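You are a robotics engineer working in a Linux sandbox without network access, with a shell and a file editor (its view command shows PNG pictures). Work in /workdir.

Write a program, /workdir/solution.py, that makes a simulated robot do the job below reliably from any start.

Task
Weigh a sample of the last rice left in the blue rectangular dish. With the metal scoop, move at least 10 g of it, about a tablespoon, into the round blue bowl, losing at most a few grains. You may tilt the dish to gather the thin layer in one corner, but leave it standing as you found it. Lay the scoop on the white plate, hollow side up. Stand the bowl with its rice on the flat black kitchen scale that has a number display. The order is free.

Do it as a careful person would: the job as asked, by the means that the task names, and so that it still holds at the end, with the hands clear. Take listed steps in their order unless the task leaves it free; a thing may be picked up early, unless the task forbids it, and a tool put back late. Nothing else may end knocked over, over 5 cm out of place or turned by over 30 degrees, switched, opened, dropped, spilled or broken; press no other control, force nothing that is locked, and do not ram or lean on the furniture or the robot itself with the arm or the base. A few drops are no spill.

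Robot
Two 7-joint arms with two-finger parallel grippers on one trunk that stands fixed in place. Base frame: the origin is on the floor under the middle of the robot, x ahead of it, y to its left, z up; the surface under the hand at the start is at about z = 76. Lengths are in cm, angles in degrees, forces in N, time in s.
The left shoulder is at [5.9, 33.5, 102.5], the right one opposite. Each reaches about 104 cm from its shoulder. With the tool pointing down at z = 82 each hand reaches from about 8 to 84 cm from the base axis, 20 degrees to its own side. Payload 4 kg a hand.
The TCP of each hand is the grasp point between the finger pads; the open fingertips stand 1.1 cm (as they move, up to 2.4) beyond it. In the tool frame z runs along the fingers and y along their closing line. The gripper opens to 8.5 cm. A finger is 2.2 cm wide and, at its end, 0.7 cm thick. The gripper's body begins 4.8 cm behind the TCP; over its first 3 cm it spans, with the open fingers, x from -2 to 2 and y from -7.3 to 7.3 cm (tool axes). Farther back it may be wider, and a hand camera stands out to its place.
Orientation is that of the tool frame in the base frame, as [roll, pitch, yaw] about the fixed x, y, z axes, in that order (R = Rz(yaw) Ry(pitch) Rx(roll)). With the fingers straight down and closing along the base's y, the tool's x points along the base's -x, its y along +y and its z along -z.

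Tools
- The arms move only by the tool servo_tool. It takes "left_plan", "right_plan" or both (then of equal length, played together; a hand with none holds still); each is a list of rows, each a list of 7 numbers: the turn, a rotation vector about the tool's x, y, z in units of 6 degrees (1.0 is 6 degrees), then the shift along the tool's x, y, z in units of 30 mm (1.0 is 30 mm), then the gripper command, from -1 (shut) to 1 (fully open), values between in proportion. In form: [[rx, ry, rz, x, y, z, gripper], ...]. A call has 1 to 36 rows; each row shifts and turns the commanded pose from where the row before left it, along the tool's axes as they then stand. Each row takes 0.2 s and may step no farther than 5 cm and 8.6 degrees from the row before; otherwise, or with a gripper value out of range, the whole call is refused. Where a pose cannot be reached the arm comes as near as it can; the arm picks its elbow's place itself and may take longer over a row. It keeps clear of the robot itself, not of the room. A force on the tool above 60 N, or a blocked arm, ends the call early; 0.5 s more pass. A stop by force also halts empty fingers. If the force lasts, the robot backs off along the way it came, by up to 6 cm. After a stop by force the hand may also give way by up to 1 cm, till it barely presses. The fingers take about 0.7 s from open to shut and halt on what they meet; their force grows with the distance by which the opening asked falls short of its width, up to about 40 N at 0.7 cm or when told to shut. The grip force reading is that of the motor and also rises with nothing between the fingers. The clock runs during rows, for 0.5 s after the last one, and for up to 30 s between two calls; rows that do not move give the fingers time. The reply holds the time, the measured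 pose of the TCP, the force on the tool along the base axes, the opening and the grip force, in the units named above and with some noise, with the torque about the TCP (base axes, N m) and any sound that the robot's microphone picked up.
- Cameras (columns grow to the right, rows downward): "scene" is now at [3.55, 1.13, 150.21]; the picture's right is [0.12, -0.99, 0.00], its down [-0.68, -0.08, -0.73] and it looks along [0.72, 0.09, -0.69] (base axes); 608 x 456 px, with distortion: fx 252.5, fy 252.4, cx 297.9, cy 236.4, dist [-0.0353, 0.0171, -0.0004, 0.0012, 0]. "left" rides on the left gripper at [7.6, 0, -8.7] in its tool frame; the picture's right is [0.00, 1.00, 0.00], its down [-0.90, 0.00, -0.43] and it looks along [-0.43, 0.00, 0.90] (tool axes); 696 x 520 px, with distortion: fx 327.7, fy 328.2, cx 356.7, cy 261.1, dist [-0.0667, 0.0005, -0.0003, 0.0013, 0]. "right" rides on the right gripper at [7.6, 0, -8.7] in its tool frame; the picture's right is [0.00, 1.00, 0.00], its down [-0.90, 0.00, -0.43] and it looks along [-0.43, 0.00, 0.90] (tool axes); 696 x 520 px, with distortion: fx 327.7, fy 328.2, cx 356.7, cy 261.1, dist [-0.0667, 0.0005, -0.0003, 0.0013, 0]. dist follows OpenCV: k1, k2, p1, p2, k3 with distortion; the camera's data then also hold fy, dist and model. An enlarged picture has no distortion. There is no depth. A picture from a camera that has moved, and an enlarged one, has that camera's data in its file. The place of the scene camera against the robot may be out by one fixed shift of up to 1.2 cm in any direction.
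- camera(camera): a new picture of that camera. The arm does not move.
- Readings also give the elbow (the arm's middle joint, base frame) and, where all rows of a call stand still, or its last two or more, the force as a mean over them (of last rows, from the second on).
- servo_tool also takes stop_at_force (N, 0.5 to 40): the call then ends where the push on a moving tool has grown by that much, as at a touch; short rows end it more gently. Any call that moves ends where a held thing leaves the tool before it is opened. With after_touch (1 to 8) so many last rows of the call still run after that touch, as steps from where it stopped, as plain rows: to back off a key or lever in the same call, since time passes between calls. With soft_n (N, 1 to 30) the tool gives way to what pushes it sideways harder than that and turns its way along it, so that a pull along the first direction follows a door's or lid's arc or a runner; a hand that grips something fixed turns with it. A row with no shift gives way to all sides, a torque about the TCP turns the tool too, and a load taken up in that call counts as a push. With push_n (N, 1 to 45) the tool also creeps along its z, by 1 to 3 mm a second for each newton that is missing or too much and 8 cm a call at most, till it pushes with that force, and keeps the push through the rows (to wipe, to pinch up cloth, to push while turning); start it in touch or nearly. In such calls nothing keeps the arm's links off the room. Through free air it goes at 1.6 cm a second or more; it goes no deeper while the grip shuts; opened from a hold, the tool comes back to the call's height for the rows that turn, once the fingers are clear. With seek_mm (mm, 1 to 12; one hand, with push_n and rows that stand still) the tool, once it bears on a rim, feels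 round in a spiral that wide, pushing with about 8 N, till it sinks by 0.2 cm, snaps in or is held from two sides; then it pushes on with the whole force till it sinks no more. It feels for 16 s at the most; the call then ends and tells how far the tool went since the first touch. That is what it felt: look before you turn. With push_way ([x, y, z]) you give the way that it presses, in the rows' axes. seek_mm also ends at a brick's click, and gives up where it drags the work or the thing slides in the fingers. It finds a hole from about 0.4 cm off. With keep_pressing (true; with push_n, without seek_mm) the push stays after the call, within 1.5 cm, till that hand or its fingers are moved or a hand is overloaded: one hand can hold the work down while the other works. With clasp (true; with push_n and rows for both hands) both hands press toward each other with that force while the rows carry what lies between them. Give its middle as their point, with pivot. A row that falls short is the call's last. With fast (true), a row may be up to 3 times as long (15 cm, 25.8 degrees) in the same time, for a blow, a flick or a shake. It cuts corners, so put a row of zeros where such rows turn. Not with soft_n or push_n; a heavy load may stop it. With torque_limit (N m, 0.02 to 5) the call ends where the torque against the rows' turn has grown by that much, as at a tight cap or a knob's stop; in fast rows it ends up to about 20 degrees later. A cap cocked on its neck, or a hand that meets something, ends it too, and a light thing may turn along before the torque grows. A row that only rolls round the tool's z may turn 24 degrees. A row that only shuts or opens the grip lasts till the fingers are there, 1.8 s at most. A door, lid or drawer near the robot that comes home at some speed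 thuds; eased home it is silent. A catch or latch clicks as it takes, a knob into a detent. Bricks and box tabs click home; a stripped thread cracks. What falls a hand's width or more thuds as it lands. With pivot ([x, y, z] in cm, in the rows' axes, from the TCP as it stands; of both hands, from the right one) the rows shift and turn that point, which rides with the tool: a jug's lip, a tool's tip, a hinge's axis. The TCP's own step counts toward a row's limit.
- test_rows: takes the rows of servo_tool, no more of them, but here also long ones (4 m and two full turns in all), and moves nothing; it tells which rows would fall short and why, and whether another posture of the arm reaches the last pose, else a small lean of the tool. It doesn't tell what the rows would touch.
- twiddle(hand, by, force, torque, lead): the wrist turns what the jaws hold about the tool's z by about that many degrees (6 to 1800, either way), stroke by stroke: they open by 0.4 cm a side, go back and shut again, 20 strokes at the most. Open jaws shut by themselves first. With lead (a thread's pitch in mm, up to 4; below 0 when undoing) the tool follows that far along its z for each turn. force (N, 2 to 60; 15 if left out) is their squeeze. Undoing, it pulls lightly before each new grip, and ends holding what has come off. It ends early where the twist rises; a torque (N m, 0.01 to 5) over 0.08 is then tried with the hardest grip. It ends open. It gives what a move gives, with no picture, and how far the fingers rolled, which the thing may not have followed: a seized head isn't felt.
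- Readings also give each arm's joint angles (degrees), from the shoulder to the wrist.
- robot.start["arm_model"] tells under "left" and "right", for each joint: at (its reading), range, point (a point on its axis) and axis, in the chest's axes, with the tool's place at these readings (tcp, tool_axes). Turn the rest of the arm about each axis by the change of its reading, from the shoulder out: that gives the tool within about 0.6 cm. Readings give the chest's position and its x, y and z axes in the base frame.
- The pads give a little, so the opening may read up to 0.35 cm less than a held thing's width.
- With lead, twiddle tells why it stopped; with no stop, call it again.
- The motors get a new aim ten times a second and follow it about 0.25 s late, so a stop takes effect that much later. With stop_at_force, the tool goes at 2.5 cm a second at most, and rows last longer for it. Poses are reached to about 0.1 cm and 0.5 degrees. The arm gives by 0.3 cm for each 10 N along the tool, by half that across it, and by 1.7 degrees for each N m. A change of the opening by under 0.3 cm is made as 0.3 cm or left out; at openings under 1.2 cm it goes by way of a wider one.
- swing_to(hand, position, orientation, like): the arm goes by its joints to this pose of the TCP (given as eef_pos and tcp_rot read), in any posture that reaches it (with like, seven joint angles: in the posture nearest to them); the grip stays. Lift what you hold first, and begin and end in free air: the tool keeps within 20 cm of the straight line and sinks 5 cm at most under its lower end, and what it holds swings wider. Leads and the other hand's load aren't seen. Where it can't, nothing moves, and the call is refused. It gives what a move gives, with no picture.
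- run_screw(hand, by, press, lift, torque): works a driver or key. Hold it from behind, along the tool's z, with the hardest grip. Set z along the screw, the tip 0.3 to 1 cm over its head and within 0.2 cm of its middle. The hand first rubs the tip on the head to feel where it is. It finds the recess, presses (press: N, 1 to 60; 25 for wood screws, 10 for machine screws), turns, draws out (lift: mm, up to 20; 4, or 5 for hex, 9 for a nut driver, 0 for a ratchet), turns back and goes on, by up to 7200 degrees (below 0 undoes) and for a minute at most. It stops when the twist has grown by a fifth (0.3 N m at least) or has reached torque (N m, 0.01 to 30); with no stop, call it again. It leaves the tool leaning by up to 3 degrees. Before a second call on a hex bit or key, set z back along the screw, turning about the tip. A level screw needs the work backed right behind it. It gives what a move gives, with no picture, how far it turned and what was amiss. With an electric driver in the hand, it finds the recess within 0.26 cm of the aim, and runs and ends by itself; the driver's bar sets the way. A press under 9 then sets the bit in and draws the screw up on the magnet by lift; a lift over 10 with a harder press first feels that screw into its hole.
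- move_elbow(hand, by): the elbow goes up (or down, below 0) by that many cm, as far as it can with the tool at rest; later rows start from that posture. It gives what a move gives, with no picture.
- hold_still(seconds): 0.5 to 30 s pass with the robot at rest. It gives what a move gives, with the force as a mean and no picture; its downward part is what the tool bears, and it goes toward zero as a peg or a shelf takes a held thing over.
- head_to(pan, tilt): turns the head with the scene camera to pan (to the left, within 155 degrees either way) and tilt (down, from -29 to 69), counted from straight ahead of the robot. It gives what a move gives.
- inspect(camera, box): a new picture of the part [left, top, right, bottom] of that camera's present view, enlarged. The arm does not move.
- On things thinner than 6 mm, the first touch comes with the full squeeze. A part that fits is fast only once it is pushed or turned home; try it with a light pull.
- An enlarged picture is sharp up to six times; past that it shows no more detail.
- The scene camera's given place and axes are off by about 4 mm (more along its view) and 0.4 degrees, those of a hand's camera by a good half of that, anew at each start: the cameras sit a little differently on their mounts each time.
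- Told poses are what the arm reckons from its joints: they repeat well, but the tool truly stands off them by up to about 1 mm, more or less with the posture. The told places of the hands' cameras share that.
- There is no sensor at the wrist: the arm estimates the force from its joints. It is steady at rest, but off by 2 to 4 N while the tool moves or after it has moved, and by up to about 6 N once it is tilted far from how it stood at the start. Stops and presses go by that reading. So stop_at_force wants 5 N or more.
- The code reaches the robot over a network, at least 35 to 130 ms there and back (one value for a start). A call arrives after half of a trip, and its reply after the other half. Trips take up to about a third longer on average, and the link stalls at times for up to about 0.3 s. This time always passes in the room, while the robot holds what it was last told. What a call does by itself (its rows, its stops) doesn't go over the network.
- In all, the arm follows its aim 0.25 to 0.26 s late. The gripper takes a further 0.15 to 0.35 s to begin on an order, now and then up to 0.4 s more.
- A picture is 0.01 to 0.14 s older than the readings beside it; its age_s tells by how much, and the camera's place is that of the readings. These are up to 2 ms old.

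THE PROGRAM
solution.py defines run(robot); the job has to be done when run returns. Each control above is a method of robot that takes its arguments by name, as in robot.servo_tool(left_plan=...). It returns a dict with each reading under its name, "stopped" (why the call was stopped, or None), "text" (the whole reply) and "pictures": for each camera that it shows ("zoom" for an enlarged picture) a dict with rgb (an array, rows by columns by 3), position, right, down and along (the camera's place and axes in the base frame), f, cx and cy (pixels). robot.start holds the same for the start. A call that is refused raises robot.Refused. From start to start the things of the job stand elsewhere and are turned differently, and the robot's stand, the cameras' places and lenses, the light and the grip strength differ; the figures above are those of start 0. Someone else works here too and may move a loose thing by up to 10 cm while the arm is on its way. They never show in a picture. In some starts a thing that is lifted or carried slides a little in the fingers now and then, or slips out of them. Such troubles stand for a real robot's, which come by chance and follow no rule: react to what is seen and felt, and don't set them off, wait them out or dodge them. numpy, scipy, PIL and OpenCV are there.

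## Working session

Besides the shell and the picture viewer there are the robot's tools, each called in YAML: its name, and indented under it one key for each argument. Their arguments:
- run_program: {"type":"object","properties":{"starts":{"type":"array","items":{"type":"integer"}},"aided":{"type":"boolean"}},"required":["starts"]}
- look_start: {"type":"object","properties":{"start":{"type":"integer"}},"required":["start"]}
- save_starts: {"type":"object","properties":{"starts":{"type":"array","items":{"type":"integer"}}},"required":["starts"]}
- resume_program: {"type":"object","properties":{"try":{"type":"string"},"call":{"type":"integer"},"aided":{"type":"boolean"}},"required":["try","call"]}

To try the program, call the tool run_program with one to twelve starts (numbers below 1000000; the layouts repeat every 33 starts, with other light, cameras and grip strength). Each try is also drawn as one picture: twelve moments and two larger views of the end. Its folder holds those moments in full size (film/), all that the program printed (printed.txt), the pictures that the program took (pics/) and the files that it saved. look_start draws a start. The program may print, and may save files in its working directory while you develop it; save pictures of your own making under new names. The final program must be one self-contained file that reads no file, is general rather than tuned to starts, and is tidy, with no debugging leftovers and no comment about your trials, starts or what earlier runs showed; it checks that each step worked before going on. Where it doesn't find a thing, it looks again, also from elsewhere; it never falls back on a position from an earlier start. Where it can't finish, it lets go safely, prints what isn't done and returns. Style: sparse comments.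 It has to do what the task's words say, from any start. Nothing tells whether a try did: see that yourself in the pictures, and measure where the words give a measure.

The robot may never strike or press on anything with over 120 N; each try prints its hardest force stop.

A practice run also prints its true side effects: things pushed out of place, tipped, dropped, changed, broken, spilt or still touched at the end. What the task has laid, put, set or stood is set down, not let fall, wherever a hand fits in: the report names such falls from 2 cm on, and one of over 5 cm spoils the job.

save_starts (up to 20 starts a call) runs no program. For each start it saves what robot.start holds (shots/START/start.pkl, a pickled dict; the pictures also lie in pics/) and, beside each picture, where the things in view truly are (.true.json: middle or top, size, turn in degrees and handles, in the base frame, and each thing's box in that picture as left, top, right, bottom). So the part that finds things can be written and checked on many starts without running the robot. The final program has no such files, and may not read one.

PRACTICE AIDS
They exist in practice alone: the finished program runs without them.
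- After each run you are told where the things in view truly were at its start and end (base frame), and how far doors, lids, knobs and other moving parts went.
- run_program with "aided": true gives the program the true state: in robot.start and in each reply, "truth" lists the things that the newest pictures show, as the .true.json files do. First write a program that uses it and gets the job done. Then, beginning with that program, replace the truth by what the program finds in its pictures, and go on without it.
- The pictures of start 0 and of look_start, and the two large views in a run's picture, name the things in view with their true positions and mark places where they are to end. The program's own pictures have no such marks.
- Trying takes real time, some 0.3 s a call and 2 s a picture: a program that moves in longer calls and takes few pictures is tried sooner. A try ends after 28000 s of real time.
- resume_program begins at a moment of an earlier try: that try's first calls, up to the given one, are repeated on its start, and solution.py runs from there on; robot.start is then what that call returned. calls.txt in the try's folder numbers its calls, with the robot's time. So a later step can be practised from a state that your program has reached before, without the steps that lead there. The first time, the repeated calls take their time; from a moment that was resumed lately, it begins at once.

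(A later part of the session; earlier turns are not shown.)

```bash
cd /workdir && ls && cat build.sh && wc -l p_*.py && cat p_head.py p_things.py
```

```text
__pycache__
body.py
build.sh
cm.py
cz.py
d1.txt
d2.txt
data.py
dry.py
dryall.sh
e1.py
exp1.py
fitscoop.py
geo.py
kin.py
lib0.py
mont.py
p_dev.py
p_head.py
p_job.py
p_move.py
p_see.py
p_things.py
pics
rows_of.py
runs
scoop_s.npy
scoopm.py
shots
solution.py
start0
t1.py
t2.py
t3.py
t4.py
t5.py
thand.py
tsee.py
v
#!/bin/bash
cd /workdir; cat p_head.py p_things.py p_see.py p_move.py p_job.py > solution.py
if [ "$1" = dev ]; then cat p_dev.py >> solution.py; [ -n "$2" ] && cat $2 >> solution.py; fi
python3 -m py_compile solution.py && wc -l solution.py
   63 p_dev.py
   93 p_head.py
  537 p_job.py
  163 p_move.py
  234 p_see.py
   61 p_things.py
 1151 total
"""Scoop a sample of rice from the dish into the bowl, lay the scoop on the plate, stand the bowl on the scale.

Units are cm and degrees; poses are 4x4 matrices in the base frame.
"""
from collections import namedtuple

import cv2
import numpy as np
from numpy.linalg import inv, norm
from scipy.interpolate import CubicSpline
from scipy.optimize import least_squares
from scipy.spatial.transform import Rotation

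TABLE = 76.0
UP = np.array([0.0, 0.0, 1.0])


# ---------------------------------------------------------------- geometry

def turn(axis, degrees):
    T = np.eye(4)
    i = "xyz".index(axis)
    j, k = (i + 1) % 3, (i + 2) % 3
    T[j, j] = T[k, k] = np.cos(np.radians(degrees))
    T[k, j] = np.sin(np.radians(degrees))
    T[j, k] = -T[k, j]
    return T


def shift(x, y, z):
    T = np.eye(4)
    T[:3, 3] = x, y, z
    return T


def frame_of(origin, axes):
    T = shift(*origin)
    T[:3, :3] = np.transpose(axes)
    return T


def motion(v):
    T = shift(*v[:3])
    T[:3, :3] = Rotation.from_rotvec(np.radians(v[3:])).as_matrix()
    return T


def apply(T, points):
    return np.asarray(points, float) @ T[:3, :3].T + T[:3, 3]


def standing(x, y, yaw=0.0):
    return shift(x, y, TABLE) @ turn("z", yaw)


def yaw_of(T):
    return np.degrees(np.arctan2(T[1, 0], T[0, 0]))


def level(T):
    return standing(*T[:2, 3], yaw_of(T))


def wrap(degrees):
    return (degrees + 180) % 360 - 180


def apart(A, B):
    """Distance and angle between two poses."""
    cos = (np.trace(A[:3, :3].T @ B[:3, :3]) - 1) / 2
    return norm(A[:3, 3] - B[:3, 3]), np.degrees(np.arccos(np.clip(cos, -1, 1)))


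def resample(points, step):
    points = np.asarray(points, float)
    s = np.r_[0, np.cumsum(norm(np.diff(points, axis=0), axis=1))]
    at = np.linspace(0, s[-1], max(3, int(s[-1] / step) + 1))
    return np.stack([np.interp(at, s, c) for c in points.T], 1)


def rounded_box(half_x, half_y, radius, z, step=0.7):
    corners = []
    for k, (sx, sy) in enumerate([(1, 1), (-1, 1), (-1, -1), (1, -1)]):
        a = np.radians(90 * k + np.linspace(0, 90, 12))
        corners.append(np.c_[sx * (half_x - radius) + radius * np.cos(a),
                             sy * (half_y - radius) + radius * np.sin(a), np.full(12, z)])
    return resample(np.vstack(corners + [corners[0][:1]]), step)


def ring(radius, z):
    return rounded_box(radius, radius, radius, z, 0.5)


# ---------------------------------------------------------------- the things

# curves(eye) gives the outlines as seen from that point, each with the sign of the step in `channel`
# from its left to its right side (0: either). `contrast` is the step that counts as a full edge, `rough`
# the outline's error, `rest` the thing's pose on the table and `slack` how far that may be off.
Thing = namedtuple("Thing", "name curves channel contrast rough height yaws enough slack rest",
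                   defaults=[(1, 1, 0, 0, 0, 5), np.eye(4)])

DISH_RIM = rounded_box(10.15, 8.62, 3.1, 6.0)
DISH_EAR = resample([(10.8, -5.1, 5.8), (12.3, -4.2, 5.8), (12.85, -3.4, 5.8), (13.0, -2.5, 5.8),
                     (13.0, 2.5, 5.8), (12.85, 3.4, 5.8), (12.3, 4.2, 5.8), (10.8, 5.1, 5.8)], 0.7)
DISH_CURVES = [(DISH_RIM, 1), (DISH_EAR, -1), (DISH_EAR * [-1, -1, 1], -1)]
BOWL_CURVES = [(ring(7.3, 6.8), 1)]
RIM = shift(-7.1, 0, 5.7)
PLATE_CURVES = [(ring(9.9, 2.0), -1)]
SCALE_CURVES = [(rounded_box(11.0, 8.5, 2.0, 1.8), 1), (rounded_box(1.2, 3.0, 0.1, 1.8, 0.5) + [-8.6, 0, 0], -1)]
BAR_CURVES = [(resample([(5.5, 11.5, 8.5), (2.0, 11.4, 8.5), (0.3, 10.7, 8.5), (-0.9, 9.3, 8.5), (-1.35, 7.5, 8.5),
                         (-1.35, -7.5, 8.5), (-0.9, -9.3, 8.5), (0.3, -10.7, 8.5), (2.0, -11.4, 8.5),
                         (5.5, -11.5, 8.5)], 0.6), 1),
              (resample([(1.35, -7.5, 8.5), (1.35, 7.5, 8.5)], 0.9), 1)]

# Scoop frame: origin under the back plate, x toward the lip, z out of the hollow.
LIP = np.array([13.4, 0.0, 0.0])
PINCH = shift(-2.4, 0, 2.1)
HALF_RIM = np.array([(13.35, 0, 0.14), (13.27, 0.8, 0.31), (13.02, 1.5, 0.59), (12.9, 2.1, 0.99), (12.2, 2.83, 1.46),
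                     (11, 3.52, 2.11), (9.5, 3.71, 2.74), (8, 3.77, 3.16), (6, 3.76, 3.35), (3, 3.7, 3.35),
                     (0, 3.51, 3.37)])
SCOOP_RIM = resample(CubicSpline(np.arange(21), np.r_[(HALF_RIM * [1, -1, 1])[::-1], HALF_RIM[1:]],
                                 bc_type="natural")(np.linspace(0, 20, 81)), 0.5)
SCOOP_BACK = resample([(0.1, 3.2, 3.37), (0.1, -3.2, 3.37)], 0.4)
HANDLE_X = np.linspace(-0.8, -7.7, 15)
HANDLE_AXIS = np.c_[HANDLE_X, 0 * HANDLE_X, 1.88 - 0.09 * HANDLE_X]
HANDLE_RADIUS = np.interp(-HANDLE_X, [0, 1, 2.5, 4, 5.5, 7, 8], [0.99, 0.79, 0.81, 0.97, 1.09, 1.11, 1.0])[:, None]


def scoop_curves(eye):
    side = np.cross([1, 0, -0.09], HANDLE_AXIS - eye)
    side /= norm(side, axis=1)[:, None]
    back = np.cross(HANDLE_AXIS[-1] - eye, side[-1])
    back *= -np.sign(back[0]) / norm(back)
    a = np.radians(np.linspace(-60, 60, 5))[:, None]
    end = HANDLE_AXIS[-1] + HANDLE_RADIUS[-1] * (np.cos(a) * back + np.sin(a) * side[-1])
    return [(SCOOP_RIM, 0), (SCOOP_BACK, 0), (HANDLE_AXIS + side * HANDLE_RADIUS, 0),
            (HANDLE_AXIS - side * HANDLE_RADIUS, 0), (end, 0)]


DISH = Thing("dish", lambda eye: DISH_CURVES, "dark blue", 0.15, 0.15, 6.0, range(0, 180, 4), 0.62)
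BOWL = Thing("bowl", lambda eye: BOWL_CURVES, "dark blue", 0.12, 0.2, 6.8, [0], 0.68, (1, 1, 0, 0, 0, 0))
PLATE = Thing("plate", lambda eye: PLATE_CURVES, "light", 0.04, 0.2, 2.0, [0], 0.45, (1, 1, 0, 0, 0, 0))
SCALE = Thing("scale", lambda eye: SCALE_CURVES, "light", 0.35, 0.15, 1.8, range(0, 360, 4), 0.6)
SCOOP = Thing("scoop", scoop_curves, "light", 0.1, 0.06, 2.6, range(0, 360, 4), 0.68, (1, 1, 0, 4, 0, 5),
              shift(0, 0, 0.03) @ turn("x", -10))
BAR = Thing("sandwich press handle", lambda eye: BAR_CURVES, "light", 0.25, 0.15, 8.5, range(-40, 41, 4), 0.7)

# How the bowl and the scoop may lie when they do not rest on the bare table.
ASKEW = {
    BOWL.name: [BOWL._replace(height=6.8 + z, rest=shift(0, 0, z), slack=(1, 1, 0.7, 8, 8, 0)) for z in (0.6, 1.8)],
    SCOOP.name: [SCOOP._replace(height=2.6 + z, rest=shift(0, 0, z) @ turn("y", pitch), slack=(1, 1, 1, 15, 6, 5))
                 for z, pitch in ((0.4, 0), (4.2, 13), (7, 26), (1.8, -20), (5.5, 0))]}
```

```bash
cd /workdir && cat p_see.py
```

```text
# ---------------------------------------------------------------- seeing

Fit = namedtuple("Fit", "pose score seen")
GRAINY = 0.3


class View:
    """A picture, its camera, and which pixels are not covered by the hand or what it holds."""

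    def __init__(self, picture):
        self.rgb = np.asarray(picture["rgb"])
        self.eye = np.array(picture["position"], float)
        self.axes = np.array([picture["right"], picture["down"], picture["along"]], float)
        self.focal = np.array([picture["f"], picture.get("fy", picture["f"])])
        self.centre = np.array([picture["cx"], picture["cy"]])
        self.dist = picture.get("dist", [0] * 5)
        smooth = cv2.GaussianBlur(self.rgb.astype(np.float32), (0, 0), 0.9) + 14
        light = np.log(smooth.mean(2))
        self.channels = {"light": light, "dark blue": np.log(smooth[..., 2] / smooth[..., 0]) - 0.6 * light}
        self.free = np.zeros(self.rgb.shape[:2], np.float32)
        self.free[4:-4, 4:-4] = 1

    def project(self, points):
        p = (np.asarray(points, float) - self.eye) @ self.axes.T
        depth = np.maximum(p[..., 2], 0.5)
        x, y = p[..., 0] / depth, p[..., 1] / depth
        k1, k2, p1, p2, k3 = self.dist
        r2 = np.minimum(x * x + y * y, 3.0)
        radial = 1 + r2 * (k1 + r2 * (k2 + r2 * k3))
        return np.stack([x * radial + 2 * p1 * x * y + p2 * (r2 + 2 * x * x),
                         y * radial + 2 * p2 * x * y + p1 * (r2 + 2 * y * y)], -1) * self.focal + self.centre

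    def hide(self, points, margin=0):
        hull = cv2.convexHull(np.clip(self.project(points), -4000, 4000).astype(np.int32))
        cv2.fillConvexPoly(self.free, hull, 0)
        if margin:
            cv2.polylines(self.free, [hull], True, 0, 2 * margin)


def sample(image, uv):
    uv = np.asarray(uv, np.float32)
    if uv.ndim == 2:
        return sample(image, uv[None])[0]
    return cv2.remap(image, uv[..., 0], uv[..., 1], cv2.INTER_LINEAR)


def outline(thing, pose, eye):
    """Points on the thing's outlines, their directions and their signs, in the thing's own frame."""
    curves = thing.curves(apply(inv(pose), eye))
    return (np.vstack([c for c, _ in curves]), np.vstack([np.gradient(c, axis=0) for c, _ in curves]),
            np.concatenate([np.full(len(c), sign) for c, sign in curves]))


def edge_profiles(view, thing, pose, reach):
    """How much each spot within reach pixels across the outline looks like an edge with a smooth side."""
    points, along, sign = outline(thing, pose, view.eye)
    uv = view.project(apply(pose, points))
    tangent = view.project(apply(pose, points + 0.1 * along)) - uv
    tangent /= norm(tangent, axis=1)[:, None] + 1e-9
    normal = np.c_[-tangent[:, 1], tangent[:, 0]]
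    offsets = np.arange(-reach - 11.5, reach + 11.51, 0.5)
    across = uv[:, None] + normal[:, None] * offsets[:, None]
    values = np.mean([sample(view.channels[thing.channel], across + k * tangent[:, None]) for k in (-2, 0, 2)], 0)
    step = (values[:, 6:] - values[:, :-6]) / thing.contrast
    rough = cv2.blur(np.abs(step), (15, 1))
    rough = np.minimum(rough[:, 7:-33], rough[:, 33:-7])
    step = np.where(sign[:, None] == 0, np.abs(step), np.maximum(step * sign[:, None], 0))[:, 20:-20]
    step *= np.clip(0.5 * step / (rough + 1e-6) - 0.8, 0, 1) * (sample(view.free, across[:, 23:-23]) > 0.99)
    return points, uv, normal, offsets[23:-23], step


def judge(view, thing, pose):
    """The share of the visible outline that has an edge right on it."""
    near = max(1, round(thing.rough * view.focal[0] / norm(view.eye - pose[:3, 3])))
    _, uv, _, _, step = edge_profiles(view, thing, pose, near)
    visible = sample(view.free, uv) > 0.99
    hits = np.minimum(step.max(1), 1)[visible].sum()
    return Fit(pose, hits / (0.75 * visible.sum() + 0.25 * len(uv)), visible.mean())


def refine(view, thing, pose, frame, slack, reaches):
    """Move the pose onto the edges; slack is the expected error along and about the axes of frame."""
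    slack = np.array(slack, float)
    local = inv(frame) @ pose
    x = np.zeros(6)
    loose = np.flatnonzero(slack)
    for reach in reaches:
        pose = frame @ motion(x) @ local
        points, uv, normal, offsets, step = edge_profiles(view, thing, pose, reach)
        best = ((np.minimum(step, 1) + 0.3 * np.sqrt(step)) * np.exp(-0.5 * (offsets / reach) ** 2)).argmax(1)
        strength = np.clip(step[np.arange(len(best)), best], 0, 1) ** 2
        moved = [view.project(apply(frame @ motion(x + 0.01 * np.eye(6)[k]) @ local, points)) for k in loose]
        J = np.stack([((m - uv) * normal).sum(1) / 0.01 for m in moved], 1)
        change = np.zeros(len(loose))
        for _ in range(4):
            weight = 0.2 * strength / (1 + ((offsets[best] - J @ change) / max(1.0, 0.3 * reach)) ** 2)
            change = np.linalg.solve((J.T * weight) @ J + np.diag(slack[loose] ** -2),
                                     (J.T * weight) @ offsets[best] - x[loose] / slack[loose] ** 2)
        x[loose] += change
    return judge(view, thing, frame @ motion(x) @ local)


def at_rest(thing, x, y, yaw):
    return standing(x, y, yaw) @ thing.rest


def proposals(view, thing, low, high, count):
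    """Likely places on the table within a box: a search of the outline in the picture laid flat."""
    cell, pad, bins = 0.4, 40, 24
    z = TABLE + thing.height
    xs, ys = (np.arange(a - pad * cell, b + (pad + 1) * cell, cell / 2) for a, b in zip(low, high))
    uv = view.project(np.stack(np.broadcast_arrays(xs[:, None], ys[None, :], z), -1))
    flat = sample(view.channels[thing.channel], uv)
    free = cv2.erode(sample(view.free, uv), np.ones((3, 3)))
    gx, gy = (cv2.Sobel(flat, -1, *d) / (4 * thing.contrast) for d in ((0, 1), (1, 0)))
    size, angle = cv2.cartToPolar(gx, gy)
    size = np.minimum(size, 1) * (free > 0.99)
    direction = np.round(angle * bins / (2 * np.pi)).astype(np.int16) % bins
    maps = np.array([cv2.dilate(size * (direction == k), np.ones((4, 4)))[::2, ::2] for k in range(bins)])
    maps = np.maximum(maps, 0.8 * np.maximum(np.roll(maps, 1, 0), np.roll(maps, -1, 0)))
    if thing.name == SCOOP.name:
        maps = np.maximum(maps, np.roll(maps, bins // 2, 0))
    maps -= maps.mean(0)
    maps[:, free[::2, ::2] < 0.99] = 0.2
    nx, ny = maps.shape[1] - 2 * pad, maps.shape[2] - 2 * pad
    middle = (np.array(low) + high) / 2
    best, best_yaw = np.full((nx, ny), -1.0, np.float32), np.zeros((nx, ny))
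    for yaw in thing.yaws:
        pose = at_rest(thing, *middle, yaw)
        points, along, sign = (a[::2] for a in outline(thing, pose, view.eye))
        rays = apply(pose, points) - view.eye
        cells = (view.eye[:2] + rays[:, :2] * (z - view.eye[2]) / rays[:, 2:] - middle) / cell
        cells = np.clip(np.round(cells).astype(int) + pad, 0, 2 * pad)
        along = along @ pose[:3, :3].T
        rising = np.arctan2(-along[:, 0], along[:, 1]) + np.pi * (sign < 0)
        total = np.zeros((nx, ny), np.float32)
        for (i, j), k in zip(cells, np.round(rising * bins / (2 * np.pi)).astype(int) % bins):
            total += maps[k, i:i + nx, j:j + ny]
        best_yaw[total > best] = yaw
        best = np.maximum(best, total)
    found = []
    for _ in range(count):
        i, j = np.unravel_index(best.argmax(), best.shape)
        found.append((low[0] + i * cell, low[1] + j * cell, best_yaw[i, j]))
        best[max(0, i - 2):i + 3, max(0, j - 2):j + 3] = -1
    return found


def best_of(fits):
    return max(fits, key=lambda fit: fit.score)


def fit_on_table(view, thing, x, y, yaw, reaches=(0.6, 0.45, 0.3, 0.2, 0.1)):
    pixels = view.focal[0] / norm(view.eye - [x, y, TABLE])
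    reaches = [max(2, round(cm * pixels)) for cm in reaches]
    pivot = standing(x, y, yaw) @ shift(0, 0, 2 + thing.rest[2, 3])
    return refine(view, thing, at_rest(thing, x, y, yaw), pivot, thing.slack, reaches)


def find(view, thing, low, high):
    """The best fit of the thing standing on the table within a box."""
    best = best_of(fit_on_table(view, thing, *place) for place in proposals(view, thing, low, high, 6))
    if thing.name == SCOOP.name:
        # its shadow and highlights run alongside its true edges
        for sides, angles in (((-2, -1, 0, 1, 2), (-12, -6, 0, 6, 12)), ((-0.4, 0, 0.4), (-3, 0, 3))):
            middle = level(best.pose) @ shift(6, 0, 0)
            nearby = [middle @ shift(0, side, 0) @ turn("z", a) @ shift(-6, 0, 0) for side in sides for a in angles]
            best = best_of([best] + [fit_on_table(view, thing, *T[:2, 3], yaw_of(T), (0.45, 0.3, 0.2, 0.1))
                                     for T in nearby])
    return best


def box_corners(xs, ys, zs):
    return np.array([(x, y, z) for x in xs for y in ys for z in zs], float)


def hide_fingers(view, tool, opening):
    view.free[-60:] = 0
    half = opening / 2
    tip = 2.4 - 1.3 * (opening / 8.5) ** 2
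    for side in (1, -1):
        pad = box_corners((-1.1, 1.1), (half, half + 0.8), [tip])
        joint = box_corners((-1.4, 1.4), (half, half + 1.5), [tip - 4.0])
        link = box_corners((-1.9, 1.9), (half - 0.3, half + 1.5), [tip - 5.2])
        knuckle = box_corners((-1.9, 1.9), (half, half + 3.6), [tip - 6.5])
        body = box_corners((-2.0, 2.0), (0.5, 7.3), [-6.5])
        for a, b in ((pad, joint), (joint, link), (link, knuckle), (knuckle, body)):
            view.hide(apply(tool, np.vstack([a, b]) * [1, side, 1]), 8)


def varied(pose, pivot, moves):
    return [pose @ pivot @ motion(move) @ inv(pivot) for move in moves]


def fit_held_scoop(view, expected):
    """The scoop near its expected pose, allowing for sag, twist and slide in the fingers."""
    def settle(pose, moves, reaches):
        return [refine(view, SCOOP, start, start @ PINCH, [0.7, 0.15, 0.5, 6, 6, 1.5], reaches)
                for start in varied(pose, PINCH, moves)]

    likely = [(x, 0, 0, 0, sag, 0) for x in (-1, 0, 1) for sag in range(-18, 31, 6)]
    unlikely = [(x, 0, z, twist, sag, 0) for x, z in ((-1.5, 0), (1.5, 0), (0, -1), (0, 0)) for twist in (-35, 0, 35)
                for sag in range(-21, 57, 7)]
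    nudges = [sign * np.array(move) for sign in (-1, 1) for move in
              [(0.4, 0, 0, 0, 0, 0), (0, 0, 0.4, 0, 2, 0), (0, 0, 0, 7, 0, 0), (0, 0, 0, 0, 3, 0)]]
    fits = []
    for moves in (likely, unlikely):
        best = best_of(settle(expected, moves, (14, 9, 6, 4, 3)))
        for _ in range(2):
            best = best_of([best] + settle(best.pose, nudges, (7, 5, 3, 2)))
        fits.append(best)
        if best.score > 0.7:
            break
    return best_of(fits)


def fit_held_bowl(view, expected):
    moves = [(0, 0, z, roll, sag, 0) for z in (0, -0.8) for roll in (-12, 0, 12) for sag in range(-4, 29, 6)]
    return best_of(refine(view, BOWL, start, start @ RIM, [0.3, 0.7, 0.7, 5, 6, 0], (30, 20, 12, 8, 5, 3))
                   for start in varied(expected, RIM, moves))


def grain_area(view, frame, half_x, half_y, inside):
    """Square cm of grainy texture on the frame's xy plane, counted where inside(x, y) holds."""
    cell = 0.06
    x, y = np.meshgrid(np.arange(-half_x, half_x, cell), np.arange(-half_y, half_y, cell), indexing="ij")
    uv = view.project(apply(frame, np.stack([x, y, 0 * x], -1)))
    flat = cv2.GaussianBlur(sample(view.channels["light"], uv), (0, 0), 1.0)
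    gx, gy = (cv2.Sobel(flat, -1, *d) / (8 * cell) for d in ((1, 0), (0, 1)))
    a, b, c = (cv2.GaussianBlur(m, (0, 0), 0.25 / cell) for m in (gx * gx, gx * gy, gy * gy))
    weaker = np.sqrt(np.maximum((a + c) / 2 - np.hypot((a - c) / 2, b), 0))
    return np.count_nonzero((weaker > GRAINY) & inside(x, y)) * cell ** 2
```

```bash
cd /workdir && cat p_move.py
```

```text
# ---------------------------------------------------------------- moving

DOWN = turn("y", 180)
SHOULDER = {"left": np.array([5.9, 33.5, 102.5]), "right": np.array([5.9, -33.5, 102.5])}
WRIST = np.array([0.0, 0.0, -31.0])
SHUT = -1.0


class Setback(Exception):
    """A step did not work out."""


def hand_pose(point, yaw, lean=0.0):
    """Fingers down, then leaning toward the camera's side."""
    return shift(*point) @ turn("z", yaw) @ DOWN @ turn("y", lean)


def swing(a, b):
    """The shortest rotation vector that takes direction a to direction b."""
    axis = np.cross(a, b)
    return axis / (norm(axis) + 1e-12) * np.degrees(np.arctan2(norm(axis), np.dot(a, b)))


def difference(A, B):
    """The shift and the rotation vector that lead from A to B, in A's axes."""
    step = inv(A) @ B
    return np.r_[step[:3, 3], Rotation.from_matrix(step[:3, :3]).as_rotvec(degrees=True)]


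def wrist_reach(hand, tool):
    return norm((apply(tool, WRIST) - SHOULDER[hand])[:2])


def camera_pose(picture):
    return frame_of(picture["position"], [picture["right"], picture["down"], picture["along"]])


class Linkage:
    """An arm's joints, from the model that the robot gives."""

    def __init__(self, start, hand):
        model = start["arm_model"][hand]
        self.chest = frame_of(start["chest position"], start["chest axes"])
        self.tool = frame_of(model["tcp"], model["tool_axes"])
        self.at, self.points, self.axes = (np.array(model[key], float) for key in ("at", "point", "axis"))
        self.limits = np.transpose(model["range"])

    def forward(self, angles):
        turns = Rotation.from_rotvec(self.axes * (angles - self.at)[:, None], degrees=True).as_matrix()
        T = self.chest
        for R, point in zip(turns, self.points):
            T = T @ frame_of(point - R @ point, R.T)
        return T @ self.tool

    def easy_posture(self, pose):
        """Joint angles for the pose with the elbow up and the forearm hardly twisted, and how far they miss it."""
        def misfit(angles):
            return np.r_[difference(self.forward(angles), pose) * [1, 1, 1, 0.5, 0.5, 0.5],
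                         0.004 * angles[2], 0.007 * angles[4]]

        best = min((least_squares(misfit, [0, 40, 0, 90, 0, 50, roll], bounds=self.limits, max_nfev=40)
                    for roll in (-80, 80)), key=lambda result: result.cost)
        return best.x, norm(best.fun[:6])


class Arms:
    """Leads the hands through poses and takes their pictures."""

    def __init__(self, robot):
        self.robot = robot
        self.reading = robot.start
        self.fingers = {hand: 1.0 for hand in SHOULDER}
        self.linkage = {hand: Linkage(robot.start, hand) for hand in SHOULDER}
        self.mount = {hand: inv(self.pose(hand)) @ camera_pose(robot.start["pictures"][hand]) for hand in SHOULDER}

    def pose(self, hand):
        turned = Rotation.from_euler("xyz", self.reading[hand + "_tcp_rot"], degrees=True)
        return frame_of(self.reading[hand + "_eef_pos"], turned.as_matrix().T)

    def opening(self, hand):
        return self.reading[hand + "_opening"]

    def can_reach(self, hand, *poses):
        return all(self.linkage[hand].easy_posture(pose)[1] < 0.1 for pose in poses)

    def route(self, hand, targets, cm=4.8, degrees=8.4, about=(0, 0, 0), by_joints=False):
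        """Poses through the targets, with the tool point `about` going in straight lines.

        With by_joints the hand turns on the first leg as it would if the joints went straight to an
        easy posture, which keeps the wrist from flipping over and running into its limits.
        """
        def attitude(share):
            if by_joints:
                return self.linkage[hand].forward(now + share * (easy - now))
            return start @ motion(share * difference(start, target))

        if by_joints:
            now = np.array(self.reading[hand + "_joint angles"])
            easy, miss = self.linkage[hand].easy_posture(targets[0])
            by_joints = miss < 0.5
        steps = [self.pose(hand)]
        for target in targets:
            start = steps[-1]
            a, b = apply(start, about), apply(target, about)
            count, excess = 0, 2
            while excess > 1:
                count = int(count * min(excess, 2)) + 1
                leg = [frame_of(a + share * (b - a), attitude(share)[:3, :3].T) @ inv(shift(*about))
                       for share in np.arange(1, count) / count] + [target]
                excess = np.max([np.divide(apart(p, q), (cm, degrees)) for p, q in zip([start] + leg, leg)])
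                if by_joints:
                    excess = max(excess, np.abs(easy - now).max() / (12 * count))
            steps += leg
            by_joints = False
        return steps

    def rows(self, hand, steps, count):
        moves = [difference(a, b) for a, b in zip(steps, steps[1:])] + [np.zeros(6)] * (count + 1 - len(steps))
        return [[float(v) for v in (*move[3:] / 6, *move[:3] / 3, self.fingers[hand])] for move in moves]

    def play(self, routes, **options):
        """Run the routes together; True if they ended at a touch that was asked for."""
        count = max(len(steps) for steps in routes.values()) - 1
        plans = {hand + "_plan": self.rows(hand, steps, count) for hand, steps in routes.items()}
        for first in range(0, count, 36):
            try:
                self.reading = self.robot.servo_tool(**{k: v[first:first + 36] for k, v in plans.items()}, **options)
            except self.robot.Refused as refusal:
                raise Setback(f"a move was refused ({refusal})")
            if self.reading["stopped"]:
                if "stop_at_force" in options:
                    return True
                raise Setback(f"a move was stopped ({self.reading['stopped']})")
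            for hand, steps in routes.items():
                cm, degrees = apart(self.pose(hand), steps[:first + 37][-1])
                if cm > 1.5 or degrees > 5:
                    raise Setback("a pose was out of reach")
        return False

    def move(self, hand, *targets, cm=4.8, degrees=8.4, about=(0, 0, 0), by_joints=False, **options):
        return self.play({hand: self.route(hand, targets, cm, degrees, about, by_joints)}, **options)

    def set_fingers(self, hand, command):
        self.fingers[hand] = command
        self.reading = self.robot.servo_tool(**{hand + "_plan": [[0, 0, 0, 0, 0, 0, command]]})
        return self.opening(hand)

    def look(self, hand):
        picture = self.robot.camera(camera=hand)["pictures"][hand]
        view = View(picture)
        view.tool = camera_pose(picture) @ inv(self.mount[hand])
        hide_fingers(view, view.tool, self.opening(hand))
        return view

    def overlook(self, hand, x, y, yaw):
        """A high pose from which the part of the picture above the fingers shows that spot of the table."""
        offset = np.array([x, y]) - SHOULDER[hand][:2]
        eye = np.r_[SHOULDER[hand][:2] + offset * min(1, 47 / norm(offset)), TABLE + 44]
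        upright = hand_pose((0, 0, 0), yaw)
        lean = swing(apply(upright, (-0.17, 0, 1)), np.array([x, y, TABLE]) - eye)
        return motion([*eye, *lean]) @ upright @ inv(shift(*self.mount[hand][:3, 3]))
```

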